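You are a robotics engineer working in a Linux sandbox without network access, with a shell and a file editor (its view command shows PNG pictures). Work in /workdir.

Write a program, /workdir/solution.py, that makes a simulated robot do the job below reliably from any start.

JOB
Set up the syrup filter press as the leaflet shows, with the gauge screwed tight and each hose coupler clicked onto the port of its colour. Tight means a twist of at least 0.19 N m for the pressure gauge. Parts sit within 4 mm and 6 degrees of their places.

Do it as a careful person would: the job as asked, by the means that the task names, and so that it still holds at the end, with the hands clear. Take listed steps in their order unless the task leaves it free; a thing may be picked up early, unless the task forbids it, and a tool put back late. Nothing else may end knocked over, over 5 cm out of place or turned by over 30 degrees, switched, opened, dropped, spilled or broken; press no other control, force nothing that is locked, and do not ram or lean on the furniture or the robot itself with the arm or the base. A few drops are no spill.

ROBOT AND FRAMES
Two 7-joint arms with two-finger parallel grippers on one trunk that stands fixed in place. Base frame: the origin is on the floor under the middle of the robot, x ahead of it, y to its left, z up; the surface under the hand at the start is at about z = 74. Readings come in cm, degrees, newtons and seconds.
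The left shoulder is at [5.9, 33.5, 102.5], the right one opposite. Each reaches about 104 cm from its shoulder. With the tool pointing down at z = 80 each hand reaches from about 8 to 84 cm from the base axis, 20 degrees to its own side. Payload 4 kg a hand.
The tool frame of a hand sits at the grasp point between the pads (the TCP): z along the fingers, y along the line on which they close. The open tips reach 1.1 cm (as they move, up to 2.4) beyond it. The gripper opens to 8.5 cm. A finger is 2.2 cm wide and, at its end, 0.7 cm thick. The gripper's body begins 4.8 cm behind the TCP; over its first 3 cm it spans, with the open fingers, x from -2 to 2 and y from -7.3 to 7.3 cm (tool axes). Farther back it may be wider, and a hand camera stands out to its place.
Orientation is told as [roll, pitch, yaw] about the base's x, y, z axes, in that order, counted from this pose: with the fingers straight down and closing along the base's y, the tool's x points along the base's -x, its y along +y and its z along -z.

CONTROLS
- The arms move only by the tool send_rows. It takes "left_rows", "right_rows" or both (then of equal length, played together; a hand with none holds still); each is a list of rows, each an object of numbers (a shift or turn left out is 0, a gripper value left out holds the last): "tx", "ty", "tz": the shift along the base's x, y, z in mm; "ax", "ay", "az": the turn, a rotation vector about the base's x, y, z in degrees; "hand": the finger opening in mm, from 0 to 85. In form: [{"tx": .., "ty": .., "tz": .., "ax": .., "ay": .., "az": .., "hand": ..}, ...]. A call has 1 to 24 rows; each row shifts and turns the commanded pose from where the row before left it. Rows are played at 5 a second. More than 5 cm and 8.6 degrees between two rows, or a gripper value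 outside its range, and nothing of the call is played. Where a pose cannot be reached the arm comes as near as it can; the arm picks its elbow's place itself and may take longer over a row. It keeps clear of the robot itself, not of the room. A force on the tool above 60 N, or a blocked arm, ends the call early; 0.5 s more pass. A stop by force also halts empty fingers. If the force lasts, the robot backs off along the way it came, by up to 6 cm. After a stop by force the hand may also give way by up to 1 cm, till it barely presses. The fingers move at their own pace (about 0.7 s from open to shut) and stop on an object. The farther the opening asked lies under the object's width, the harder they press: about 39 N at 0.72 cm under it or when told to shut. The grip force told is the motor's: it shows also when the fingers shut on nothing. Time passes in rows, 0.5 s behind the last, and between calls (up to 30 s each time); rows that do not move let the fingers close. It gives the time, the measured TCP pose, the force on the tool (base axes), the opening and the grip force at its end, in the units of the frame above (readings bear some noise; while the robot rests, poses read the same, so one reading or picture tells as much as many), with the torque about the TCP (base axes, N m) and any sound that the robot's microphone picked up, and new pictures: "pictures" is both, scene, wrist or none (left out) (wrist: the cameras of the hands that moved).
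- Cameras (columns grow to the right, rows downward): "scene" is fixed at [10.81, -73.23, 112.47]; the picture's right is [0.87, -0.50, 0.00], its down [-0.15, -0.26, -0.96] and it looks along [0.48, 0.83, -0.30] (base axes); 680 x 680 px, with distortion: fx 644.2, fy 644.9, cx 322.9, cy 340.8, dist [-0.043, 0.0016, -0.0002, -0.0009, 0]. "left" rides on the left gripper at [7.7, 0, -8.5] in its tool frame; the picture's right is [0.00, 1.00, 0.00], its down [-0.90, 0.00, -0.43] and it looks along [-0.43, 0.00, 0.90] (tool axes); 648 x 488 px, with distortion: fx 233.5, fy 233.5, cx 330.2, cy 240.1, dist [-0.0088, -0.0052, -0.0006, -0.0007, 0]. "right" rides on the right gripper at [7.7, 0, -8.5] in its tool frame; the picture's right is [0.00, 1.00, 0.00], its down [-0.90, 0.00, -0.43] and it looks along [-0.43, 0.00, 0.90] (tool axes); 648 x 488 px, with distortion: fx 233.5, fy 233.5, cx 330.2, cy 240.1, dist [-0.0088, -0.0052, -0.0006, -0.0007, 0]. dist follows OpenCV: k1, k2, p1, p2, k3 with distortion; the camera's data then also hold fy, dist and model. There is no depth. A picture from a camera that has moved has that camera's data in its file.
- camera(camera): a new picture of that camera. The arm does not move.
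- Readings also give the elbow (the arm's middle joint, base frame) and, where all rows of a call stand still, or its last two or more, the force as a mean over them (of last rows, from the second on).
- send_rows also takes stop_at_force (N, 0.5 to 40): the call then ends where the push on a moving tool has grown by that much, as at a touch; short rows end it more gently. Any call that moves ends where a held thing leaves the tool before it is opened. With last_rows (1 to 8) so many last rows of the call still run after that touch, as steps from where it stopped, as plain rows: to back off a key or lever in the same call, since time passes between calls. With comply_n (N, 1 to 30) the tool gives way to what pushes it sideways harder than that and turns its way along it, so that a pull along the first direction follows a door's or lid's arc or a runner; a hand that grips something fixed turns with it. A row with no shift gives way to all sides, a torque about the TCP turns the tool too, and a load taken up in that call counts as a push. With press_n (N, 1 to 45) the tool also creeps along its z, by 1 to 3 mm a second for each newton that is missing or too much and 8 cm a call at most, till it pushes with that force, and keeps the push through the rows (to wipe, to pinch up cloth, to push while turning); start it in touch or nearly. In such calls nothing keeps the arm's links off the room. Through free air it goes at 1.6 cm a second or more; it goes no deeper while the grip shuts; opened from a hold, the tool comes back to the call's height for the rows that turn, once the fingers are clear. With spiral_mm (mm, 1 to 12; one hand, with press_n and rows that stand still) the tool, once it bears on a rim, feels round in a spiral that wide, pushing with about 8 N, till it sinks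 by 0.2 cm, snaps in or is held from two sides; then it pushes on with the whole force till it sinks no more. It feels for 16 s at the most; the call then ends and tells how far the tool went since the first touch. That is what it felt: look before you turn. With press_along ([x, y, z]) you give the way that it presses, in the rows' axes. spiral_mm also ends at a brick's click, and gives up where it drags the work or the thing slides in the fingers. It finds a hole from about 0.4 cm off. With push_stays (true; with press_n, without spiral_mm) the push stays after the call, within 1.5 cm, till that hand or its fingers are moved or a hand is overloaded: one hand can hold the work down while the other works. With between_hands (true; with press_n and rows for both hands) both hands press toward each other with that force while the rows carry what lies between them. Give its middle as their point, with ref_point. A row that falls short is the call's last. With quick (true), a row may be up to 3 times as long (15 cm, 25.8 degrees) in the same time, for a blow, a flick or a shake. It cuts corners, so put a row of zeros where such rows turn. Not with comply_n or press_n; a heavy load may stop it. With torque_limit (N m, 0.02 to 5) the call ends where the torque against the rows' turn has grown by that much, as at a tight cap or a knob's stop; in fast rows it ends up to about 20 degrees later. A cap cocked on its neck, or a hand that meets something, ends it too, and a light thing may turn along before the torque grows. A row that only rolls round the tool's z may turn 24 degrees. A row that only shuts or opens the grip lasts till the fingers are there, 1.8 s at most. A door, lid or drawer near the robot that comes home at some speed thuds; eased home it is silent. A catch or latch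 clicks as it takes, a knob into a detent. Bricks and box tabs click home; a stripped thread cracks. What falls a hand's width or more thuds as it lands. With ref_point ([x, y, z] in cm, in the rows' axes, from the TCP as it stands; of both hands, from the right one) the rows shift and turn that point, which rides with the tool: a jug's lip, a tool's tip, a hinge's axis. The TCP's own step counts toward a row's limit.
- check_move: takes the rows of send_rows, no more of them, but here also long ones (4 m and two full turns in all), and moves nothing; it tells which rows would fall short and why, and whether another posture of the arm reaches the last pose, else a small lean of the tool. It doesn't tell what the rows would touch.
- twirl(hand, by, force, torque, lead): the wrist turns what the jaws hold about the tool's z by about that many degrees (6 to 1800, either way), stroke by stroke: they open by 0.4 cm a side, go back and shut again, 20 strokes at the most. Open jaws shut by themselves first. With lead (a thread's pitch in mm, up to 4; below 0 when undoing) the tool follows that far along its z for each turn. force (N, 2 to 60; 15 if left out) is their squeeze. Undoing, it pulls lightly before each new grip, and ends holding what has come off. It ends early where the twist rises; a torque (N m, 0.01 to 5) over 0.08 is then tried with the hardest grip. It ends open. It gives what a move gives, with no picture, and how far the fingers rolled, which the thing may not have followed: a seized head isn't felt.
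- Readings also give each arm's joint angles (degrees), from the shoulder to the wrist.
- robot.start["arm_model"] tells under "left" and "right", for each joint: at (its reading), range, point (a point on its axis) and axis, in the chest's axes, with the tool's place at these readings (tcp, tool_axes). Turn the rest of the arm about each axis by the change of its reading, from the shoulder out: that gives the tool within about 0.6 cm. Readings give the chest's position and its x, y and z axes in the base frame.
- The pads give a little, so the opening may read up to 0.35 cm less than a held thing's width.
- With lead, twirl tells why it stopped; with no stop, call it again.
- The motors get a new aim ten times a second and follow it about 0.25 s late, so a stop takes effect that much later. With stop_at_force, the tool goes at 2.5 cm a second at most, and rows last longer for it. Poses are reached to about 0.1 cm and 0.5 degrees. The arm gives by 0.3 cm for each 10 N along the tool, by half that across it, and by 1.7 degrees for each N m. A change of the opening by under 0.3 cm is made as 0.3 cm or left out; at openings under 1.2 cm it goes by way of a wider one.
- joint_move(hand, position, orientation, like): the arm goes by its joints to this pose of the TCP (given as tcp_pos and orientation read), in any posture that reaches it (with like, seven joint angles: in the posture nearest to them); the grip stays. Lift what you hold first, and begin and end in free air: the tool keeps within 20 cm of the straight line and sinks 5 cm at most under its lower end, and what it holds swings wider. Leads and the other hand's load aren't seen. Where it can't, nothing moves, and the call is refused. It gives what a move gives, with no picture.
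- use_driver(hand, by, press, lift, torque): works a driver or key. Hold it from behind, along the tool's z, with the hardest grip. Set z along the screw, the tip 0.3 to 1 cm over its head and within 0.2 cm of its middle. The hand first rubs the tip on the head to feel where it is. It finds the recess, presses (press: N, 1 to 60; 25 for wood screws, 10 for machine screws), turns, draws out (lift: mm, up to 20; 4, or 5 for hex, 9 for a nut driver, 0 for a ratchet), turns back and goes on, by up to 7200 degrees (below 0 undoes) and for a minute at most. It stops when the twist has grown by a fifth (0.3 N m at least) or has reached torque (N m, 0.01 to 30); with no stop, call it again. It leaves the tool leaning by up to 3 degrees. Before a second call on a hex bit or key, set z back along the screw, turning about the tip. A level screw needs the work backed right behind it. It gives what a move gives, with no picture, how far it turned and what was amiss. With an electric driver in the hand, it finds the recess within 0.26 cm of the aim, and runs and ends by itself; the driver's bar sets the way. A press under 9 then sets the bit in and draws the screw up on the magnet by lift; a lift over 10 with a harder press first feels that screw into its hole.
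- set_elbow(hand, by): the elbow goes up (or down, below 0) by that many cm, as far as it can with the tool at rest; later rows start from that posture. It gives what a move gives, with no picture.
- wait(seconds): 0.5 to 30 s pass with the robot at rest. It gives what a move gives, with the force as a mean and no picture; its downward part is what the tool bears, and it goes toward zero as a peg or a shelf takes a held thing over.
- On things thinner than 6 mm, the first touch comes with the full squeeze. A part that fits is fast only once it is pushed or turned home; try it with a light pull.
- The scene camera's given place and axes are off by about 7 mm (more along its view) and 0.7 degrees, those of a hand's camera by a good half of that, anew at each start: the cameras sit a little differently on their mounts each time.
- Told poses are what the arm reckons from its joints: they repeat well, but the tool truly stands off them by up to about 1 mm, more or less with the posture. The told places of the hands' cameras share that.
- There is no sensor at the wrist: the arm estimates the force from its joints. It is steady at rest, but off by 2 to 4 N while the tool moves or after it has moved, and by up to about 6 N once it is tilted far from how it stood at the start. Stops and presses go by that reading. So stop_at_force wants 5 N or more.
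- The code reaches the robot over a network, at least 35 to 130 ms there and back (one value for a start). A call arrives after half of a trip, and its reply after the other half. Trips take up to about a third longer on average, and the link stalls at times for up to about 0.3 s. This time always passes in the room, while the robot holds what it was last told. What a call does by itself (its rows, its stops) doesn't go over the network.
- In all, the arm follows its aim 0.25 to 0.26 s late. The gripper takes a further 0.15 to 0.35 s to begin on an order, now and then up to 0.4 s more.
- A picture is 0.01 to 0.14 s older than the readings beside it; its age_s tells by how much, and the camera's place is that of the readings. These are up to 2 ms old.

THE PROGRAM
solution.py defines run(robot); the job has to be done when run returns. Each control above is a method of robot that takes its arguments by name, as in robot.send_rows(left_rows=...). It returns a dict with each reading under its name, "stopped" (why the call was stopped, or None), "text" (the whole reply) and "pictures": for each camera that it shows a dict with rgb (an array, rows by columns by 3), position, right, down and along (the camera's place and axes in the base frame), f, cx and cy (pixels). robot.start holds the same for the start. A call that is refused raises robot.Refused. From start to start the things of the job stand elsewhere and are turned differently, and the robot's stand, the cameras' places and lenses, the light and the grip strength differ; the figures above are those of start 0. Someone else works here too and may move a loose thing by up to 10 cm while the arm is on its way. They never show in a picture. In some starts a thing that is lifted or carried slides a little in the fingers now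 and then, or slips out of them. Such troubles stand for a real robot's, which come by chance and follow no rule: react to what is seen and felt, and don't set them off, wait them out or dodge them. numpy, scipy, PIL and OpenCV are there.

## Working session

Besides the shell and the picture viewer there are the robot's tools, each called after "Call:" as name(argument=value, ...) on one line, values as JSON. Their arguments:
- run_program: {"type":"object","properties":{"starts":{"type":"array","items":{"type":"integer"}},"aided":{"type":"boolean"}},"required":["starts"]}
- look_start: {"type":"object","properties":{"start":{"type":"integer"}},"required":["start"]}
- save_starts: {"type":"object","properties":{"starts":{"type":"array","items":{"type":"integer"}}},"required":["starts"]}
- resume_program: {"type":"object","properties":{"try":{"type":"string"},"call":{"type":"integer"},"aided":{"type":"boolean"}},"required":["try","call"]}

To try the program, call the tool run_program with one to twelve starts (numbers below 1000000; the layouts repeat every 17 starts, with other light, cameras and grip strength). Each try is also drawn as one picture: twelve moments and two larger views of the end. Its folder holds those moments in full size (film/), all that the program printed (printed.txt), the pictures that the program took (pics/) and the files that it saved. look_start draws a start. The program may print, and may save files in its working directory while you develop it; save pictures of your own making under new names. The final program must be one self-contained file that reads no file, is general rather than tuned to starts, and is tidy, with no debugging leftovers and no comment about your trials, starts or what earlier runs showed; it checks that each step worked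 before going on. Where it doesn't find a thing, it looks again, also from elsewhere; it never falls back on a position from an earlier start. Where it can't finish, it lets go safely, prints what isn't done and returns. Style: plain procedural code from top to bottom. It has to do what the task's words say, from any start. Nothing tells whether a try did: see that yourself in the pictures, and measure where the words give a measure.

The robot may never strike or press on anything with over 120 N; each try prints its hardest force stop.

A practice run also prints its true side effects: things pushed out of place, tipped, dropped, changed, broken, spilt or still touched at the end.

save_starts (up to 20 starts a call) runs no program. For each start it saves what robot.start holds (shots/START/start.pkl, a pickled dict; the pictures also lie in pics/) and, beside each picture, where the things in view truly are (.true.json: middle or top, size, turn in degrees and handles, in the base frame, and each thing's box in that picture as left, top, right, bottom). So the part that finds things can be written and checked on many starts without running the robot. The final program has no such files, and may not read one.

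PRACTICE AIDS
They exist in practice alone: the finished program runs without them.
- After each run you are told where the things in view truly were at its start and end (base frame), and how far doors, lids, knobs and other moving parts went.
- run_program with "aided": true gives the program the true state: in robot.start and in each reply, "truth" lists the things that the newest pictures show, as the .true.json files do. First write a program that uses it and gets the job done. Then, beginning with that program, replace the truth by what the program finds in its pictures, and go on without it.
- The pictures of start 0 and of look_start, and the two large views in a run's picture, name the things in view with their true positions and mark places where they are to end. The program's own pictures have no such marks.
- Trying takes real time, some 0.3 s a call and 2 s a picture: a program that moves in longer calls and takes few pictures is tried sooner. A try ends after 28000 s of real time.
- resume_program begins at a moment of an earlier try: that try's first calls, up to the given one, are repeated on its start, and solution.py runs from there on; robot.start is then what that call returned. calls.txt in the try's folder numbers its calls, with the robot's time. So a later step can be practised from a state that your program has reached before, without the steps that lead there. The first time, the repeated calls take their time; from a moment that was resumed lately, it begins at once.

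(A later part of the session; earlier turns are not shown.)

```bash
cd /workdir && cat src/b_wsearch.py src/c_arm.py
```

```text
# ---------------------------------------------------------------- finding a part that has fallen

def outward(world, points):
    return unit(np.stack([distance(world, points + step) - distance(world, points - step)
                          for step in 0.01 * np.eye(3)], 1))


def creases(kind):
    """Short pieces of a part's edges, and of the lines on its drums that can become its silhouette.

    Each row has a point, the piece as a vector, the outward normal, how far the surface
    bends there, and whether it shows from the front too.
    """
    lines = box_edges(kind, 1.2)
    normals = outward(gather([thing(kind, np.eye(4))]), lines[:, :3]) if len(lines) else []
    rows = [np.r_[line[:3], 1.1 * line[3:], normal, 1, True] for line, normal in zip(lines, normals)]
    for solid, angle in product(solids(kind)[solids(kind)[:, 6] > 0], range(0, 360, 20)):
        (out, around, _), middle, half = frame(yaw=angle)[:3, :3].T, solid[:3], solid[3:6]
        for end in (-1, 1):
            rows += [np.r_[middle + half * (out + end * UP), 0.35 * half * around, unit(out + end * UP), 1, solid[7] == SHARP],
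                     np.r_[middle + half * (out + end * UP / 2), half * UP, out, 0.176, False]]
    return np.array(rows)


@lru_cache(None)
def patches(kind):
    """A part's surface as small patches by colour, and its edges; normals are as long as a patch is large."""
    whole, corners = gather([thing(kind, np.eye(4))]), skin(solids(kind), 30)
    low, high = corners.min(0) - 1, corners.max(0) + 1
    cloud = np.random.default_rng(0).uniform(low, high, (200000, 3))
    shell = cloud[abs(distance(whole, cloud) - 0.02) < 0.02]
    points = shell[:200]
    normals = outward(whole, points) * np.prod(high - low) * len(shell) / len(cloud) / 0.04 / len(points)
    lower, upper, border = (("brass", "steel", 1.15) if kind == "gauge" else
                            (COLOUR[kind], "brass", 2.42 if kind in COUPLERS else np.inf))
    rim = skin(solids(kind), 30 if kind in THICK else 1.5)
    colours = np.where(points[:, 2] < border, lower, upper)
    return Record(faces={str(colour): (points[colours == colour], normals[colours == colour]) for colour in set(colours)},
                  edges=np.split(creases(kind), [3, 6, 9, 10], axis=1),
                  middle=points.mean(0), hull=np.vstack([(points - 0.5 * unit(normals))[:15], rim[ConvexHull(rim).vertices]]))


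def prepare(view):
    """Notes for each pixel which known thing it should show, and how far off that is."""
    camera, (rows, columns) = camera_pose(view), view.rgb.shape[:2]
    grid = np.stack(np.meshgrid(np.arange(1, columns + 1, 3), np.arange(1, rows + 1, 3), [1]), -1)[:, :, 0]
    rays = apply(camera, grid.reshape(-1, 3) @ inv(view.lens).T)
    x, y, deep, wide = cv2.boundingRect(S.ground)
    table = Record(pose=np.eye(4), solids=np.array([box((x, x + deep), (y, y + wide), (0, S.table))]))
    depths = [first_hit(gather([item]), camera[:3, 3], rays) for item in (*S.things, view.gripper, table)]
    depths = np.reshape([np.full(len(rays), 300.0), *depths], (-1, *grid.shape[:2]))
    view.label, view.depth = (image.repeat(3, 0).repeat(3, 1)[:rows, :columns]
                              for image in (depths.argmin(0), depths.min(0)))
    view.depth[[0, -1]] = view.depth[:, [0, -1]] = 0
    view.news = {}


def news_map(view, colour):
    """How much each pixel speaks for something of a colour in front of what it should show."""
    if colour not in view.news:
        match, labels = colour_map(view, colour), view.label.ravel()
        usual = np.clip(np.bincount(labels, match.ravel()) / (np.bincount(labels) + 1), 0.1, 0.8)[view.label]
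        view.news[colour] = np.log((0.15 + 0.7 * match) / (match * usual + (1 - match) * (1 - usual)))
    return view.news[colour]


def sighted(view, poses, points):
    """The pixels of a part's points at each of its poses, and which of them no known thing hides."""
    matrices = (projection(view) @ poses).astype(np.float32)
    rays = matrices[:, :, :3] @ points.T.astype(np.float32) + matrices[:, :, 3:]
    depth = np.maximum(rays[:, 2], 1)
    column, row = rays[:, 0] / depth, rays[:, 1] / depth
    pixel = tuple((line + 0.5).clip(0, size - 1).astype(np.int32) for line, size in zip((row, column), view.depth.shape))
    return column + 1j * row, pixel, depth < view.depth[pixel] + 0.3


def pose_scores(kind, poses, views, blur):
    """How well each pose of a part explains the colours and edges that the known things do not."""
    shape, scores = patches(kind), np.zeros(len(poses))
    for view in views:
        eye = (inv(poses) @ camera_pose(view)[:, 3])[:, :3]
        away = (projection(view) @ poses @ np.r_[shape.middle, 1])[:, 2].clip(0)

        def facing(points, normals):
            return (eye @ normals.T - (points * normals).sum(1)) / norm(eye - shape.middle, axis=1)[:, None]

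        for colour, (points, normals) in shape.faces.items():
            _, pixel, seen = sighted(view, poses, points)
            scores += (news_map(view, colour)[pixel] * seen * np.maximum(facing(points, normals), 0)).sum(1)
        points, pieces, normals, bend, sharp = shape.edges
        at, pixel, seen = sighted(view, poses, points)
        along = sighted(view, poses, points + pieces)[0] - at + 1e-6
        front, flanks = facing(points, normals), abs(facing(points, bend * np.cross(unit(pieces), normals)))
        seen &= (front > -flanks) & ((front < flanks) | (sharp.T > 0))
        found = -(edge_map(view, blur)[pixel] * along.conj() / along).real
        scores += EDGE_WORTH * ((found - 0.1) * seen * abs(along)).sum(1) * away / view.lens[0, 0]
    gap, leeway = room_for(surroundings(), poses, shape.hull), (1 + blur) * (0.2 if kind in THICK else 0.1)
    return scores - abs(scores) * (0.8 * ramp(-gap, leeway, 2 * leeway + 0.2) + 0.3 * ramp(gap, leeway, leeway + 1.5))

EDGE_WORTH = 2.0

def likely_places(kind, views, count):
    """Places over the table where the views agree on an unexplained patch of a part's colour."""
    size, step = (2.5, 1.5) if kind in THICK else (1.0, 1.0)
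    lines = span(32, step), span(72, step), np.arange(1, 20, step)
    grid = S.stand.pose[:3, 3] + np.stack(np.meshgrid(*lines, indexing="ij"), -1).reshape(-1, 3)
    votes = 0
    for view in views:
        _, pixel, seen = sighted(view, np.eye(4)[None], grid)
        votes += seen * np.max([news_map(view, colour)[pixel] for colour in patches(kind).faces
                                if colour != "brass" or kind == "gauge"], 0)
    votes = ndimage.gaussian_filter(np.maximum(votes, 0).reshape(*map(len, lines)) ** 2, size / step)
    peaks = np.flatnonzero((votes == ndimage.maximum_filter(votes, 5)) & (votes > 0))
    merit = votes.ravel()[peaks] / (1 + np.maximum(off_table(grid[peaks]) / 8, 0) ** 2)
    return grid[peaks[np.argsort(-merit)[:count]]]


SEED = 0
def about(middle, steps):
    """Poses from rows of a shift and a turn, in radians, about a point."""
    poses = np.tile(np.eye(4), (len(steps), 1, 1))
    poses[:, :3, :3] = Rotation.from_rotvec(steps[:, 3:]).as_matrix()
    poses[:, :3, 3] = middle - poses[:, :3, :3] @ middle + steps[:, :3]
    return poses


def climb(kind, poses, views, count, length, blur, rounds):
    """Improves the best few of some poses by random steps that start about so long and grow shorter."""
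    random, shape = np.random.default_rng(0), patches(kind)
    poses = poses[np.argsort(-pose_scores(kind, poses, views, blur))[:count]]
    scale = np.repeat([1, 1 / norm(shape.hull - shape.middle, axis=1).mean()], 3)
    for size in np.geomspace(length, length / 3, rounds):
        steps = random.normal(size=(len(poses), 8, 6)) * scale * size
        steps = np.hstack([steps, -steps])
        trials = poses.repeat(16, 0) @ about(shape.middle, steps.reshape(-1, 6))
        best = np.argsort(-pose_scores(kind, trials, views, blur).reshape(-1, 16))[:, :4, None]
        poses = poses @ about(shape.middle, (0.55, 0.35, 0.2, 0.1) @ np.take_along_axis(steps, best, 1))
    return poses[np.argsort(-pose_scores(kind, poses, views, blur))]


def locate(part, views):
    """The likeliest pose of a part that may lie anywhere and anyhow, from several views."""
    kind, random, middle = part.kind, np.random.default_rng(SEED), patches(part.kind).middle
    size = 1.0 if kind in THICK else 0.35
    for view in views:
        prepare(view)
    groups = [part.source[None], part.pose[None]]
    spins = about(middle, np.outer(np.radians(range(0, 360, 30)), (0, 0, 0, 1, 0, 0)))
    for place in likely_places(kind, views, 4 if kind in THICK else 6):
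        steps = random.normal(size=(2000, 6)) * 2.5 * size
        steps[:, 3:] = Rotation.from_quat(random.normal(size=(len(steps), 4))).as_rotvec()
        steps[::4, 3:] *= 0.1
        poses = shifted(part.source, place - apply(part.source, middle)) @ about(middle, steps)
        poses = climb(kind, poses, views, int(100 * size), 2 * size, 3.0, 6)
        groups.append(climb(kind, np.vstack(poses[:12, None] @ spins), views, int(60 * size), 1.5 * size, 3.0, 8))
    fits = [thing(kind, pose) for poses in groups for pose in climb(kind, poses, views, 16, 0.7 * size, 1.5, 10)[:3]]
    supports = surroundings(*[t for t in S.things if t.kind == "leaflet"])
    for fit in fits:
        refine([fit], views, (0.4, 0.4, 0.4, 4, 4, 4), (3, 2, 1.5), fit.pose @ frame(middle))
        afloat = room_for(supports, shifted(fit.pose, -0.8 * UP)[None], skin(fit.solids, 0.5))[0]
        shares = np.sort([pose_scores(kind, fit.pose[None], [view], 0.5)[0] for view in views])
        fit.score = edge_share(fit, views)[0] * ramp(afloat, 1.0, -0.2)
        fit.likeness = shares[:-1].sum() + shares[-2]
    S.fits = fits  # DEV
    return max(fits, key=lambda fit: fit.likeness * fit.score ** 2)


# ---------------------------------------------------------------- reach and clearance

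UPPER_ARM, FOREARM, WRIST_TO_TCP = 42.1, 31.5, 31.0


def tool_pose(hand, reply=None):
    reply = reply or S.reply
    roll, pitch, yaw = reply[hand + "_orientation"]
    return frame(reply[hand + "_tcp_pos"], yaw, pitch, roll) @ FINGERS_DOWN


def posture(hand, tools):
    """Joint angles, elbow and wrist for tool poses, with the elbow up."""
    along = tools[..., :3, 2]
    wrist = tools[..., :3, 3] - WRIST_TO_TCP * along
    line = wrist - S.shoulder[hand]
    stretch = norm(line, axis=-1)
    out = unit(line * [1, 1, 0])
    inner = (UPPER_ARM ** 2 + stretch ** 2 - FOREARM ** 2) / (2 * UPPER_ARM * stretch)
    slope = np.arccos(line[..., 2] / stretch) - np.arccos(np.clip(inner, -1, 1))
    upper = np.sin(slope)[..., None] * out + np.cos(slope)[..., None] * UP
    elbow = S.shoulder[hand] + UPPER_ARM * upper
    fore, hinge = unit(wrist - elbow), np.cross(UP, out)
    knuckle = unit(np.cross(fore, along))

    def angle(first, second, axis):
        return np.arctan2((np.cross(first, second) * axis).sum(-1), (first * second).sum(-1))

    joints = [-SIDE[hand] * np.arctan2(out[..., 1], out[..., 0]), slope, 0 * slope,
              angle(upper, fore, hinge), SIDE[hand] * angle(hinge, knuckle, fore),
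              angle(fore, along, knuckle), SIDE[hand] * angle(knuckle, -tools[..., :3, 1], along)]
    return Record(joints=np.degrees(np.stack(joints, -1)), elbow=elbow, wrist=wrist, stretch=stretch)


def strain(hand, tools):
    """0 where the arm is at ease in a pose, 1 at the most that it is asked to do."""
    arm = posture(hand, tools)
    q = np.moveaxis(arm.joints, -1, 0)
    limits = [(arm.stretch, 66, 72.2), (arm.stretch, 36, 28), (abs(q[0]), 75, 110),
              (abs(q[4]), 90, 135), (q[5], 35, 16), (q[5], 100, 111), (abs(q[6]), 125, 155),
              (norm((arm.wrist - S.shoulder[hand])[..., :2], axis=-1), 24, 17), (arm.wrist[..., 0], 20, 10)]
    return np.maximum(np.max([(value - easy) / (most - easy) for value, easy, most in limits], 0), 0)


def skin(shape, step):
    """Points all over the surface of some solids."""
    points = []
    for solid in shape:
        lines = [np.linspace(-1, 1, int(np.ceil(2 * half / step)) + 1) for half in solid[3:6]]
        grid = np.array(list(product(*lines)))
        grid = grid[abs(grid).max(1) == 1]
        if solid[6]:
            grid[:, :2] = unit(grid[:, :2]) * abs(grid[:, :2]).max(1, keepdims=True)
        points.append(solid[:3] + grid * solid[3:6])
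    return np.vstack(points)


@lru_cache(None)
def hand_points(opening):
    """Points of the hand in the tool frame, and the room that each one needs."""
    groups = [(skin(finger_solids(opening), 1.1), 0.1), (skin(link_solids(opening), 1.9), 0.25),
              (skin(palm_solids(), 2.0), 0.7),
              (np.outer([-23, -25, -27], UP), 5.2), (np.outer([-29, -31], UP), 7.0)]
    return (np.vstack([points for points, _ in groups]),
            np.concatenate([np.full(len(points), room) for points, room in groups]))


def surroundings(*left_out, added=()):
    table = Record(pose=frame((60, 0, S.table)), solids=np.array([box(70, 150, (-20, 0))]))
    return gather([*others(*left_out), *added, table])


def room_for(world, poses, points, room=0.0):
    """The least spare room of some points that ride along, at each pose."""
    placed = points @ poses[:, :3, :3].transpose(0, 2, 1) + poses[:, None, :3, 3]
    gaps = distance(world, placed.reshape(-1, 3), np.max(room) + 3.0)
    return (gaps.reshape(len(poses), -1) - room).min(1)


def clearance(hand, tools, opening, world):
    """The spare room of the hand and forearm at each tool pose."""
    tools = np.asarray(tools)
    points, room = hand_points(round(opening, 1))
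    spare = [room_for(world, tools, points[part], room[part]) for part in (room < 1, room >= 1)]
    arm = posture(hand, tools)
    forearm = np.linspace(arm.wrist, arm.elbow, 8)
    spare.append(distance(world, forearm.reshape(-1, 3), 11.0).reshape(8, -1).min(0) - 8)
    return np.min(spare, 0)


def gap_to_other_arm(hand, tools):
    arm, other = posture(hand, tools), tool_pose(OTHER[hand])
    joints = [other[:3, 3], backed(other, WRIST_TO_TCP)[:3, 3], np.array(S.reply[OTHER[hand] + "_elbow"]),
              S.shoulder[OTHER[hand]]]
    theirs = np.vstack([np.linspace(a, b, 8) for a, b in zip(joints, joints[1:])])
    mine = np.concatenate([np.linspace(tools[:, :3, 3], arm.wrist, 6), np.linspace(arm.wrist, arm.elbow, 5)])
    return norm(mine[:, :, None] - theirs, axis=-1).min((0, 2))


# ---------------------------------------------------------------- ways through free air

def to_numbers(pose):
    """A pose as its place, the tilt of its z from the vertical, and a turn about that z."""
    tilt = unit(np.cross(UP, pose[:3, 2])) * lean(pose)
    level = turned(pose, -tilt, pose[:3, 3])
    return np.r_[pose[:3, 3], tilt[:2], heading(level[:3, 0])]


def to_poses(numbers):
    tilt = Rotation.from_rotvec(np.c_[numbers[:, 3:5], np.zeros(len(numbers))], degrees=True)
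    poses = np.tile(np.eye(4), (len(numbers), 1, 1))
    poses[:, :3, :3] = (tilt * Rotation.from_rotvec(np.outer(numbers[:, 5], UP), degrees=True)).as_matrix()
    poses[:, :3, 3] = numbers[:, :3]
    return poses


def row_counts(corners):
    legs = np.diff(corners, axis=0)
    return np.maximum(norm(legs[:, :3], axis=1) / 2.2, norm(legs[:, 3:], axis=1) / 7)


def detours(start, goal, rider):
    """The corners of ways that go up, back or upright between two tool poses, shortest first.

    The rider is a frame fixed to the tool whose tilt and turn change evenly on the way.
    """
    first, last = to_numbers(start @ rider), to_numbers(goal @ rider)
    turn, top, ways = wrap(last[5] - first[5]), max(first[2], last[2]), {}
    heights = [0, top, top + 3] + [S.table + h for h in (22, 28, 34, 40) if S.table + h > top + 4]
    for whole, height, back_one, back_two, upright in product(
            (turn, turn - np.copysign(360, turn)), heights, (0, 6, 13, 22), (0, 6, 13, 22), (0, 1)):
        end = np.r_[last[:5], first[5] + whole]
        corners = np.array([first, first, end, end])
        corners[1:3, 2] = np.maximum(corners[1:3, 2], height)
        corners[1:3, 0] -= (back_one, back_two)
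        corners[1:3, 3:5] *= 1 - upright
        ways[corners.round().tobytes()] = (row_counts(corners).sum() + 0.1 * (back_one + back_two), corners)
    return [corners for _, corners in sorted(ways.values(), key=lambda way: way[0])]


def paths(start, goal, riders):
    """Yields rows of tool poses from start to goal: plain detours first, then ones with scattered corners."""
    random = np.random.default_rng(0)
    for scatter, rider in product((0, 1, 2, 3), riders):
        for corners in detours(start, goal, rider):
            corners[1:3] += scatter * random.normal(size=(2, 6)) * (2, 4, 1.5, 10, 10, 12)
            legs = [np.linspace(a, b, int(np.ceil(count)) + 1)[1:]
                    for a, b, count in zip(corners, corners[1:], row_counts(corners))]
            yield to_poses(np.vstack([corners[:1], *legs])) @ inv(rider)


def off_table(places):
    """How far places lie outside of all the things that were seen to rest on the table."""
    return -np.array([cv2.pointPolygonTest(S.ground, place[:2], True) for place in places])


def routes(hand, start, goal, opening, load=None):
    """Yields tool paths within reach that keep the hand and its load clear of all things.

    Those that keep the load over the table come first.
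    """
    world, riders, ends = surroundings(load), [FINGERS_DOWN], np.array([start, goal])
    cargo = np.zeros((1, 3))
    if load is not None:
        held = inv(start) @ load.pose
        cargo = apply(held, skin(load.solids, 1.2))
        if lean(load.pose) < 25 and lean(goal @ held) < 25:
            riders.insert(0, shifted(held, -held[:3, 3]))

    def spare(tools):
        return np.array([clearance(hand, tools, opening, world), room_for(world, tools, cargo, 0.3),
                         gap_to_other_arm(hand, tools) - 17])

    room_at_ends, most = spare(ends) - 0.15, max(1.1, strain(hand, ends).max() + 0.05)
    for farthest in (np.inf,) if load is None else (max(off_table(ends[:, :3, 3]).max(), 0) + 1, np.inf):
        for tools in paths(start, goal, riders):
            if strain(hand, tools).max() > most or (load is not None and off_table(tools[:, :3, 3]).max() > farthest):
                continue
            if abs(np.diff(posture(hand, tools).joints, axis=0)).max(initial=0) > 30:
                continue
            away = norm(tools[:, None, :3, 3] - ends[:, :3, 3], axis=2)
            needed = np.minimum((room_at_ends[:, None] + 0.15 * away).min(2), 1.5)
            if all((spare(tools[part]) >= needed[:, part]).all() for part in (np.s_[::4], np.s_[:])):
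                yield tools


# ---------------------------------------------------------------- moving

CLICKED, SLIPPED, BUMPED = "snap", "left the tool", "bumped"


def call(name, **arguments):
    """Gives the robot an order, and notes what was heard or felt meanwhile."""
    S.reply = getattr(S.robot, name)(**arguments)
    told = f"{S.reply.get('heard')} {S.reply['stopped']}"
    S.events.update(event for event in (CLICKED, SLIPPED) if event in told)
    return S.reply


def opening_of(hand):
    return S.reply[hand + "_grip_width"]


def force_on(hand):
    return np.array(S.reply[hand + "_ft_force"])


def rows_through(start, poses, step=4.5, turn_step=8.0):
    rows = []
    for pose in poses:
        shift, turn = difference(start, pose)
        count = int(np.ceil(max(norm(shift) / step, norm(turn) / turn_step, 1)))
        values = np.r_[shift * 10, turn] / count
        rows += [dict(zip(("tx", "ty", "tz", "ax", "ay", "az"), values.tolist())) for _ in range(count)]
        start = pose
    return rows


def move(hand, poses, step=4.5, opening=None, **options):
    """Takes the tool through some poses, at the narrower opening; tells whether it got to the last one."""
    rows = rows_through(S.aim[hand], poses, step) + [{}]
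    if opening is not None:
        rows.insert(0 if opening < opening_of(hand) else len(rows), {"hand": 10.0 * opening})
    for part in np.array_split(rows, int(np.ceil(len(rows) / 24))):
        if call("send_rows", **{hand + "_rows": list(part)}, **options)["stopped"]:
            break
    shift, turn = difference(poses[-1], tool_pose(hand))
    if S.reply["stopped"] or norm(shift) > 0.6 or norm(turn) > 3:
        S.aim[hand] = tool_pose(hand)
        return norm(shift) < 0.15 and norm(turn) < 1
    S.aim[hand] = poses[-1]
    return True


def take_up_drift(hand):
    """Draws the pose that is held to be commanded toward the measured one; for use in free air."""
    shift, turn = difference(S.aim[hand], tool_pose(hand))
    S.aim[hand] = shifted(turned(S.aim[hand], 0.5 * turn, S.aim[hand][:3, 3]), 0.7 * shift)


def set_fingers(hand, opening):
    call("send_rows", **{hand + "_rows": [{"hand": 10.0 * opening}, {}, {}]})


def falls_short(hand, tools):
    waypoints = tools[np.unique(np.linspace(0, len(tools) - 1, 24).round().astype(int))]
    answer = S.robot.check_move(**{hand + "_rows": rows_through(S.aim[hand], waypoints, 400, 180)})
    return "would fall short" in answer["text"]


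def travel(hand, goal, opening=None, load=None):
    """Goes to a tool pose through free air, and backs off from a touch; tells whether it got there."""
    start = tool_pose(hand)
    held = None if load is None else inv(start) @ load.pose
    for tools in islice(routes(hand, start, goal, min(opening_of(hand), opening or 8.5), load), 4):
        if falls_short(hand, tools):
            continue
        arrived = move(hand, tools, opening=opening)
        if S.reply["stopped"] and SLIPPED not in S.reply["stopped"]:
            S.events.add(BUMPED)
            here = norm((tools - S.aim[hand]) * (10, 10, 10, 1), axis=(1, 2)).argmin()
            move(hand, tools[here::-1][:4], 1.0)
        take_up_drift(hand)
        if load is not None:
            load.pose = tool_pose(hand) @ held
        return arrived
    return False


def swing_to(hand, goal):
    """Goes by the joints into the elbow-up posture; for use high over the table."""
    angles = Rotation.from_matrix((goal @ FINGERS_DOWN)[:3, :3]).as_euler("xyz", degrees=True)
    try:
        call("joint_move", hand=hand, position=goal[:3, 3].tolist(), orientation=angles.tolist(),
             like=posture(hand, goal).joints.tolist())
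    except S.robot.Refused as e:
        print(e)  # DEV
        return False
    S.aim[hand] = tool_pose(hand)
    return True


def look(hand):
    return make_view(hand, {**S.reply, "pictures": S.robot.camera(camera=hand)["pictures"]})
```

```bash
cd /workdir && cat src/d_plan.py src/e_steps.py
```

```text
# ---------------------------------------------------------------- choosing a grip

APPROACH, LIFT, OPEN_BY = 5.0, 6.0, 1.2
DIRECT = 2.0  # a way that costs more is worse than laying the part down and gripping it anew


def side_grips(yaw, width, half, heights, floors, overhangs, most_tilt, breadth=None):
    """Grips across a width; the more of the gripped face lies under the pads, the less they cost.

    The face reaches half to either side and over some heights. The pads end at a floor
    height and overhang the edge of the face that is farther from the hand.
    """
    breadth = breadth or half
    face = np.array(list(product(np.linspace(-breadth, breadth, 15), [0], np.linspace(*heights, 25))))
    for tilt, floor, overhang in product(span(most_tilt, 10), floors, overhangs):
        sine, cosine = np.sin(np.radians(tilt)), np.cos(np.radians(tilt))
        for side in {np.sign(tilt) or 1, np.sign(tilt) or -1}:
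            tips = frame((side * (1.1 * abs(cosine) - half - overhang), 0, floor + 1.1 * abs(sine)), 0, tilt)
            x, _, z = apply(inv(tips), face).T
            covered = (abs(x) < 1.1) & (z > 0) & (z < 3.7)
            area = covered.mean() * 2 * breadth * np.ptp(heights)
            if area > 0.9:
                cost = 1.2 / area + 0.3 * abs(x[covered].mean()) + yaw / 225 + ((tilt - 10) / 130) ** 2
                tool = backed(frame(yaw=yaw) @ tips @ FINGERS_DOWN, tip_reach(width))
                yield Record(tool=tool, width=width, opening=width + OPEN_BY, slack=0.0, cost=cost)


@lru_cache(None)
def grips_on(kind):
    """The tool poses, in a part's frame, by which it can be held."""
    if kind in THICK:
        floors = (EAR_TOP + 0.3, TALL["frame"] + 0.25, TALL["waffle"] + 0.25)
        common = (EAR_TOP, TALL[kind]), floors, (-0.25, 0.25, 0.75, 1.25, 1.75), 90
        return [*side_grips(0, TAB_WIDTH, THICK[kind] / 2, *common),
                *side_grips(90, THICK[kind], TAB_WIDTH / 2, *common)]
    if kind in COUPLERS:
        return list(side_grips(0, 2 * COUPLER_RADIUS, COUPLER_RADIUS, (0, 2.4), (0.3,), (-0.25, -0.8), 140, 0.5))
    return list(side_grips(0, GAUGE_WIDTH, 0.85, (1.2, 3.0), (0.5, 1.0), (0.25, 0.5, 0.8), 70, 0.5))


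def pinch_pose(width, middle, flip, roll, tilt, depth, along, aside):
    """A tool pose across a coupler's axis, or from end to end where the width is its length."""
    if width == COUPLER_LENGTH:
        tips = frame((0, along, middle), pitch=90 + tilt / 4) @ frame((0, 0, -depth), 90 + flip)
    else:
        tips = frame((0, 0, middle + along), pitch=90 + tilt) @ frame((0, aside, -depth), flip)
    return backed(frame(yaw=roll) @ tips @ FINGERS_DOWN, tip_reach(width))


def pinches(part):
    """Yields the roomiest finger tip grips on a coupler that lies in a corner, by a random search."""
    world, random = surroundings(part), np.random.default_rng(0)
    top = heading(part.pose[2, :2])
    low, high = np.array([[top - 50, -60, 0.3, -0.6, -0.3], [top + 50, 60, 0.9, 0.6, 0.3]])
    styles = (2 * COUPLER_RADIUS, 1.2), (BARB_WIDTH, 3.7), (COUPLER_LENGTH, COUPLER_LENGTH / 2)
    for (width, middle), hand, flip in product(styles, HANDS, (0, 180)):
        trials = random.uniform(low, high, (150, 5))
        for scatter in (0.15, 0.1, 0.06, 0.04, 0.02, 0):
            tools = np.array([pinch_pose(width, middle, flip, *trial) for trial in trials])
            placed = part.pose @ tools
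            room = np.min([clearance(hand, placed, gap, world) for gap in (width, width + 0.9)], 0)
            hardest = strain(hand, np.array([placed, backed(placed, APPROACH), shifted(placed, LIFT * UP)])).max(0)
            costs = (3.0 - 4 * np.minimum(room, 0.3) - trials[:, 2] + abs(trials[:, 3:]) @ (0.3, 1)
                     + 20 * np.maximum(hardest - 0.9, 0))
            best = np.argsort(costs)[:10]
            jitter = random.normal(size=(60, 5)) * (high - low) * scatter
            trials = np.vstack([trials[best], np.clip(trials[random.choice(best, 60)] + jitter, low, high)])
        if room[best[0]] > -0.5:
            yield Record(tool=tools[best[0]], width=width, opening=width + 0.9, cost=costs[best[0]],
                         slack=max(0.05 - room[best[0]], 0))


def symmetries(kind):
    return np.array([frame(yaw=yaw) for yaw in range(0, 360, 180 if kind in THICK else 15)])


def effort(hand, tools, slack=0.0):
    """The cost of the hardest among some tool poses (last axis); infinite out of reach."""
    most = strain(hand, tools).max(-1)
    return np.where(most <= 1 + slack / 2, 0.7 * most ** 2, np.inf)


def with_retreat(tools):
    """Adds the poses by which the open hand leaves the last of some tool poses."""
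    last = tools[..., -1:, :, :]
    return np.concatenate([tools, backed(last, APPROACH / 2), backed(last, APPROACH)], -3)


def unobstructed(hand, options, costs, width, opening, world, slack):
    """Which rows of tool poses are within reach and, but for some slack, touch nothing."""
    left = np.flatnonzero(np.isfinite(costs))
    for keys, gap in ((np.s_[-3:-2], width), (np.s_[-3:], opening), (np.s_[:-3], width)):
        if len(left):
            spare = clearance(hand, options[left, keys].reshape(-1, 4, 4), gap, world)
            left = left[spare.reshape(len(left), -1).min(1) >= -slack]
    return left


def plans(part, goals, most=20.0, grips=None):
    """Yields ways to take a part and set it at one of the goals, the cheapest first, up to a cost."""
    world, turns, grips = surroundings(part), symmetries(part.kind), grips or grips_on(part.kind)
    tools = np.array([grip.tool for grip in grips])[:, None, None]
    taking = np.array([shifted(part.pose, LIFT * UP), part.pose])
    keys = [with_retreat(way @ turns[:, None] @ tools) for way in [taking] + [goal.way for goal in goals]]
    efforts = {hand: [effort(hand, options) for options in keys] for hand in HANDS}
    queue = [(grip.cost + goal.cost + efforts[hand][0][g].min() + efforts[hand][n][g].min(), hand, g, n, ())
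             for hand, (g, grip), (n, goal) in product(HANDS, enumerate(grips), enumerate(goals, 1))]

    @lru_cache(None)
    def free(hand, g, n):
        return unobstructed(hand, keys[n][g], efforts[hand][n][g], grips[g].width, grips[g].opening,
                            goals[n - 1].world if n else world, grips[g].slack)

    heapify(queue)
    while queue and queue[0][0] < most:
        cost, hand, g, n, checked = heappop(queue)
        grip, goal = grips[g], goals[n - 1]
        if checked:
            yield Record(hand=hand, grip=grip, tool=turns[checked[0]] @ grip.tool, goal=goal, cost=cost)
        elif len(free(hand, g, 0)) and len(free(hand, g, n)):
            firsts, lasts = free(hand, g, 0), free(hand, g, n)
            swing = (posture(hand, keys[0][g][firsts, 0]).joints[:, None]
                     - posture(hand, keys[n][g][lasts, 0]).joints)
            total = efforts[hand][0][g][firsts, None] + efforts[hand][n][g][lasts] + norm(swing, axis=2) / 1000
            heappush(queue, (grip.cost + goal.cost + total.min(), hand, g, n, (firsts[total.min(1).argmin()],)))


def cheapest(part, goals, most):
    return next((plan.cost for plan in plans(part, goals, most)), np.inf)


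def deliveries(hand, part, goals):
    """Yields the tool poses that take a held part to one of the goals, the cheapest first."""
    now, width = tool_pose(hand), opening_of(hand)
    for slack in (0.1, 0.25, 0.45):
        found = []
        for goal in goals:
            keys = with_retreat(goal.way @ symmetries(part.kind)[:, None] @ inv(part.pose) @ now)
            swing = norm(posture(hand, keys[:, 0]).joints - posture(hand, now).joints, axis=1)
            costs = goal.cost + effort(hand, keys, slack) + np.sqrt(swing) / 25
            found += [(costs[n], keys[n, :-2])
                      for n in unobstructed(hand, keys, costs, width, width + OPEN_BY, goal.world, slack)]
        for _, tools in sorted(found, key=lambda one: one[0])[:2]:
            yield tools


def on_stand(x, y, z, yaw=0.0):
    return S.stand.pose @ frame((x, y, z), yaw)


def in_stand(part):
    return inv(S.stand.pose) @ part.pose


def along_rails(plate):
    return apply(in_stand(plate), (0, 0, EAR_LOW))[0]


def stack_end():
    """Where the plates that hang in the stand end, along its x."""
    return max([HEAD_FACE] + [along_rails(plate) + THICK[plate.kind] / 2 for plate in S.stack])


def stack_place(index):
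    """Where the middle of a plate of the closed stack belongs, along the stand's x."""
    return HEAD_FACE + sum(THICK[kind] + 0.01 for kind in STACK[:index]) + THICK[STACK[index]] / 2


def pushed_stack(face):
    """The plates in the stand as they will be when pushed as far as a face."""
    pushed = []
    for plate in S.stack[::-1]:
        excess = max(along_rails(plate) + THICK[plate.kind] / 2 - face, 0)
        pushed.insert(0, thing(plate.kind, shifted(plate.pose, -excess * S.stand.pose[:3, 0])))
        face -= THICK[plate.kind]
    return pushed


def plate_goal(part, gap):
    """Down behind the stack and along the rails: home, or short of it by a gap, to be gripped anew."""
    half = THICK[part.kind] / 2
    end = stack_end() + gap + half if gap else stack_place(len(S.stack))
    entry = end if gap else min(stack_end() + half + 0.7, (stack_end() + TAIL_FACE) / 2)
    top = PLATE_SEAT + max([EAR_TOP] + [TALL[plate.kind] for plate in S.stack]) + 0.8
    corners = (entry, top), (entry, PLATE_SEAT + 0.25), (end, PLATE_SEAT + 0.25), (end, PLATE_SEAT)
    cost = 0 if not gap else 1.0 + 0.1 * gap if end + half + 0.5 < TAIL_FACE else np.inf
    return Record(way=np.array([on_stand(x, 0, z) for x, z in corners]), cost=cost,
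                  world=surroundings(part, *S.stack, added=pushed_stack(end - half)))


def port_pose(kind, height):
    return on_stand(PORT_X, PORT_Y if COLOUR[kind] == "green" else -PORT_Y, height)


def goals_for(part):
    """Where a part belongs: each goal has the part's way in, a cost, and what is in the way."""
    if part.kind in THICK:
        return [plate_goal(part, gap) for gap in (0, 2.2, 4.0)]
    if part.kind in COUPLERS:
        way = [port_pose(part.kind, PORT_TOP + 2), port_pose(part.kind, PORT_SEAT)]
    else:
        way = [on_stand(PORT_X, 0, z, yaw) for z, yaw in
               ((PIPE_TOP + 2, 0), (PIPE_SEAT, -30), (PIPE_SEAT, 30), (PIPE_SEAT, 0))]
    return [Record(way=np.array(way), cost=0, world=surroundings(part))]


def free_spots(part, count):
    """Roomy places on the table, well away from its edges."""
    spots = S.stand.pose[:3, 3] + level_shifts(44, 1)
    outside = off_table(spots)
    merit = (distance(gather(others(part)), spots + 3 * UP, 9.0) - 0.04 * norm(spots - S.stand.pose[:3, 3], axis=1)
             - np.where(outside < 0, 0.3 * np.maximum(outside + 4, 0), np.inf))
    for _ in range(count):
        best = spots[merit.argmax()]
        merit[norm(spots - best, axis=1) < 10] = -np.inf
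        yield best


def resting_poses(kind):
    """The ways in which a part can be left on the table, about the origin."""
    points = skin(solids(kind), 0.3)
    for pitch, yaws in [(0, [0]), (GAUGE_TIPPED, range(0, 360, 30))] if kind == "gauge" else [(90, range(0, 360, 30))]:
        tipped = apply(frame(pitch=pitch), points)
        for yaw in yaws:
            yield frame(yaw=yaw) @ frame((-tipped[:, 0].mean(), 0, -tipped[:, 2].min()), pitch=pitch)


def rest_goal(part, pose, cost=0.0):
    return Record(way=np.array([shifted(pose, 5 * UP), shifted(pose, 0.1 * UP)]), cost=cost, world=surroundings(part))


def layovers(part, most):
    """Goals on the table from which a part can be gripped anew and brought to its place, up to a cost."""
    found, present = [], part.pose
    for spot in free_spots(part, 4):
        for resting in resting_poses(part.kind):
            part.pose = shifted(resting, spot)
            if room_for(gather(others(part)), part.pose[None], skin(part.solids, 1.0))[0] > 0.8:
                found.append(rest_goal(part, part.pose, cheapest(part, goals_for(part), most)))
        part.pose, found = present, [goal for goal in found if goal.cost < most]
        if len(found) > 7:
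            break
    return found


# ---------------------------------------------------------------- looking round

SURVEY_HEIGHT = 39.0
LIKELY = 0.2


def begin(robot):
    vars(S).clear()
    S.robot, S.reply, S.things, S.stack, S.table = robot, robot.start, [], [], TABLE_HEIGHT
    chest = frame(robot.start["chest position"])
    chest[:3, :3] = np.transpose(robot.start["chest axes"])
    S.shoulder = {hand: apply(chest, (6.0, 33.3 * SIDE[hand], 0)) for hand in HANDS}
    S.aim = {hand: tool_pose(hand) for hand in HANDS}
    S.mount = {hand: np.eye(4) for hand in HANDS}
    S.stand, S.parking, S.fitted, S.events = None, {}, [], set()


def travel_to_any(hand, tools, costs, opening=None):
    """Goes to the cheapest of some tool poses that is free and can be reached."""
    swing = norm(posture(hand, tools).joints - posture(hand, S.aim[hand]).joints, axis=1)
    costs = costs + effort(hand, tools[:, None]) + swing / 600
    order = [n for n in np.argsort(costs) if np.isfinite(costs[n])]
    world = surroundings()
    free = (n for n in order if clearance(hand, tools[n:n + 1], 8.5, world)[0] > 2.5)
    return any(travel(hand, tools[n], opening) for n in islice(free, 3))


@lru_cache(None)
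def attitudes():
    """Tool poses at the origin in many orientations, and the tilt of each."""
    choices = [(0, 0)] + list(product((15, 30, 45, 60), range(0, 360, 30)))
    tools = [frame(yaw=toward, pitch=tilt) @ frame(yaw=turn - toward) @ FINGERS_DOWN
             for tilt, toward in choices for turn in range(0, 360, 30)]
    return np.array(tools), np.repeat([tilt for tilt, _ in choices], 12)


def park(hand, clear_of=None):
    """Takes a hand up and out to its own side, away from the stand and from a place."""
    middle = S.stand.pose[1, 3]
    wide = clear_of is not None and SIDE[hand] * (clear_of[1] - middle) > 14
    if hand in S.parking and norm(S.aim[hand][:3, 3] - S.parking[hand].place) < 1 and S.parking[hand].wide >= wide:
        return True
    tools, tilts = attitudes()
    places = [(32, middle + SIDE[hand] * aside, S.table + 36) for aside in range(76 if wide else 44, 20, -8)]
    costs = np.concatenate([tilts / 60 + 0.4 * n for n in range(len(places))])
    if not travel_to_any(hand, np.vstack([shifted(tools, place) for place in places]), costs):
        return False
    S.parking[hand] = Record(place=S.aim[hand][:3, 3], wide=wide)
    return True


def view_of(hand, target, reach, turn=None, taken=()):
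    """A picture of a place from about some distance, or None.

    turn is the yaw wished for the hand; the picture is to differ from those already taken.
    """
    tools, tilts = attitudes()
    tools = shifted(tools, target - tools[:, :3, :3] @ (3 - 0.1 * reach, 0, reach))
    world, eyes = surroundings(), tools[:, :3] @ (7.7, 0, -8.5, 1)
    costs = tilts / 80 + [2.0 * (first_hit(world, eye, target[None])[0] < 0.8) for eye in eyes]
    if turn is not None:
        costs += abs(wrap(heading(tools[:, :3, 1].T) - 90 - turn)) / 60
    for view in taken:
        costs += ramp(norm(eyes - view.told[:3, 3], axis=1), 16, 4)
    park(OTHER[hand], target)
    return look(hand) if travel_to_any(hand, tools, costs, 8.5) else None


def look_at(target, reach, views):
    """Adds a picture of a place to some views, by the hand on its side if it can; tells whether it did."""
    for hand in sorted(HANDS, key=lambda hand: norm(S.shoulder[hand] - target) + 0.3 * norm(S.aim[hand][:3, 3] - target)):
        view = view_of(hand, target, reach, taken=views[-3:])
        if view:
            views.append(view)
            return True
    return False


def fit_leaflet(views):
    """Fits the leaflet together with the plinth that it stands on."""
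    pair, shifts = [t for t in S.things if t.kind in ("leaflet", "plinth")], level_shifts(2.5, 0.25)
    best = shifts[sum(evidence(item, views, shifts, 1.0) for item in pair).argmax()]
    for item in pair:
        item.pose = shifted(item.pose, best)
    refine(pair, views, (0.4, 0.4, 0, 0, 0, 1.5), (3, 2, 1.5))


def survey():
    """Finds the stand, the holders with their plates and the leaflet, and calibrates the cameras."""
    views = [make_view(hand, S.reply) for hand in HANDS]
    middle = np.mean([S.aim[hand][1, 3] for hand in HANDS]) + 7
    for hand in HANDS:
        rise = max(0, S.table + SURVEY_HEIGHT - S.aim[hand][2, 3])
        move(hand, [shifted(S.aim[hand], (-2, 0, rise))])
        swing_to(hand, frame((44, middle + 24 * SIDE[hand], S.table + SURVEY_HEIGHT), 180, 26) @ FINGERS_DOWN)
    views += [look(hand) for hand in HANDS]
    for kind in ("stand", *RACKS):
        S.things.append(detect(kind, views))
    S.stand, *racks = S.things
    refine([S.stand, *racks], views, (0.7, 0.7, 0, 0, 0, 3), (14, 8, 5, 3, 2, 1.5), calibrate=HANDS)
    report('first', S.things, views)  # DEV
    leaflet = detect("leaflet", views)
    S.things += [leaflet, thing("plinth", leaflet.pose @ inv(LEAFLET_ON_PLINTH))]
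    for hand, rack in zip(HANDS[::-1], sorted(racks, key=lambda rack: rack.pose[1, 3])):
        views += filter(None, [view_of(hand, rack.pose[:3, 3] + 16 * UP, 9, -90 * SIDE[hand])])
    refine([S.stand, *racks], views, (0.7, 0.7, 0, 0, 0, 3), (8, 5, 3, 2, 1.5, 1.5), calibrate=HANDS)
    fit_leaflet(views)
    report('second', S.things, views)  # DEV
    S.things = others(*racks)
    for rack in racks:
        S.things.append(thing(rack.kind.replace("rack", "holder"), rack.pose))
        S.things += [thing(kind, rack.pose @ frame(slot)) for kind, slot in zip(RACKS[rack.kind], slots(rack.kind))]
    for item in S.things:
        item.seen = True
    for kind in FITTINGS:
        part = detect(kind, views)
        report('glimpse', [part] if part else [], views)  # DEV
        if part and part.score > LIKELY:
            S.things.append(part)
    corners = np.vstack([apply(t.pose, skin(t.solids, 30)) for t in S.things])
    S.ground = cv2.convexHull(corners[:, :2].astype(np.float32))


def with_riders(base):
    """A thing and the parts that rest on it."""
    solid = gather([base])
    return [base] + [t for t in S.things if t.kind in COLOUR and t.pose[2, 3] > S.table + 0.5
                     and room_for(solid, t.pose[None], skin(t.solids, 2))[0] < 0.3]


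def follow_if_moved(group, views):
    """Where things that move as one are in sight but not as known, searches for them and takes a clear fit."""
    def share():
        votes, counts = zip(*[edge_votes(item, views) for item in group])
        return np.sum(votes) / sum(counts) if sum(counts) > 150 else np.nan

    def place(poses):
        for item, pose in zip(group, poses):
            item.pose = pose

    known = best = np.array([item.pose for item in group])
    print('share', group[0].kind, round(share(), 2))  # DEV
    if not share() < 0.3:
        return
    for reach, step, blur in ((11, 0.5, 2.0), (1.0, 0.2, 1.0), (0.3, 0.1, 0.5)):
        shifts, fits = level_shifts(reach, step), []
        for yaw in span(3 * reach, 4 * step):
            poses = turned(best, yaw * UP, best[0, :3, 3])
            place(poses)
            scores = sum(evidence(item, views, shifts, blur) for item in group)
            fits.append((scores.max(), shifted(poses, shifts[scores.argmax()])))
        best = max(fits, key=lambda fit: fit[0])[1]
    place(best)
    print('MOVED', group[0].kind, round(share(), 2), *difference(known[0], best[0]))  # DEV
    if not share() > 0.45:
        place(known)


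def overviews(near):
    """Places to look at: one where a thing was last, then others all round the stand."""
    places = [S.stand.pose[:3, 3] + (ahead, aside, 0) for ahead, aside in product((-12, 8), (0, -20, 20, -42, 42))]
    return [np.r_[place[:2], S.table + 8] for place in sorted([near, *places], key=lambda place: norm(place - near))]


def find_on_table(part, views):
    """A coupler or the upright gauge on the table, confirmed from close by, or None."""
    guess = detect(part.kind, views)
    report('found', [guess] if guess else [], views)  # DEV
    if guess and guess.score > LIKELY and look_at(apply(guess.pose, 2 * UP), 10, views):
        guess = detect(part.kind, views[-2:])
        if guess and guess.score > LIKELY and track(guess, views[-1]):
            return guess
    return None


def find_fallen(part, views, least):
    """A part in any pose, confirmed from two sides with at least some share of its edges, or None."""
    guess, close = locate(part, views), []
    report('guess', [guess], views)  # DEV
    if guess.score < LIKELY:
        return None
    S.things.append(guess)
    for _ in range(2):
        look_at(apply(guess.pose, patches(part.kind).middle), 18 if part.kind in THICK else 10, close)
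    S.things, guess.source = others(guess), part.source
    guess = locate(guess, views[-2:] + close if part.kind in THICK or len(close) < 2 else close)
    report('located', [guess], close)  # DEV
    return guess if close and is_seen(guess, close) and (guess.score > least or part.kind in COUPLERS) else None


def find(part):
    """Looks for a loose part afresh, from place after place; tells whether it is found."""
    S.things, views = others(part), []
    as_laid_out = part.kind in COUPLERS or (part.kind == "gauge" and not part.fell and lean(part.pose) < 10)
    for place in overviews(part.pose[:3, 3]):
        if not look_at(place, 22, views):
            continue
        for base in [t for t in S.things if t.kind.endswith(("stand", "holder"))]:
            follow_if_moved(with_riders(base), views[-3:])
        found = find_on_table(part, views[-3:]) if as_laid_out else None
        if not found and len(views) > 2:
            found = find_fallen(part, views[-4:], 0.56 - 0.02 * len(views))
        if found:
            part.pose, part.seen = found.pose, True
            S.things.append(part)
            return True
    return False
```

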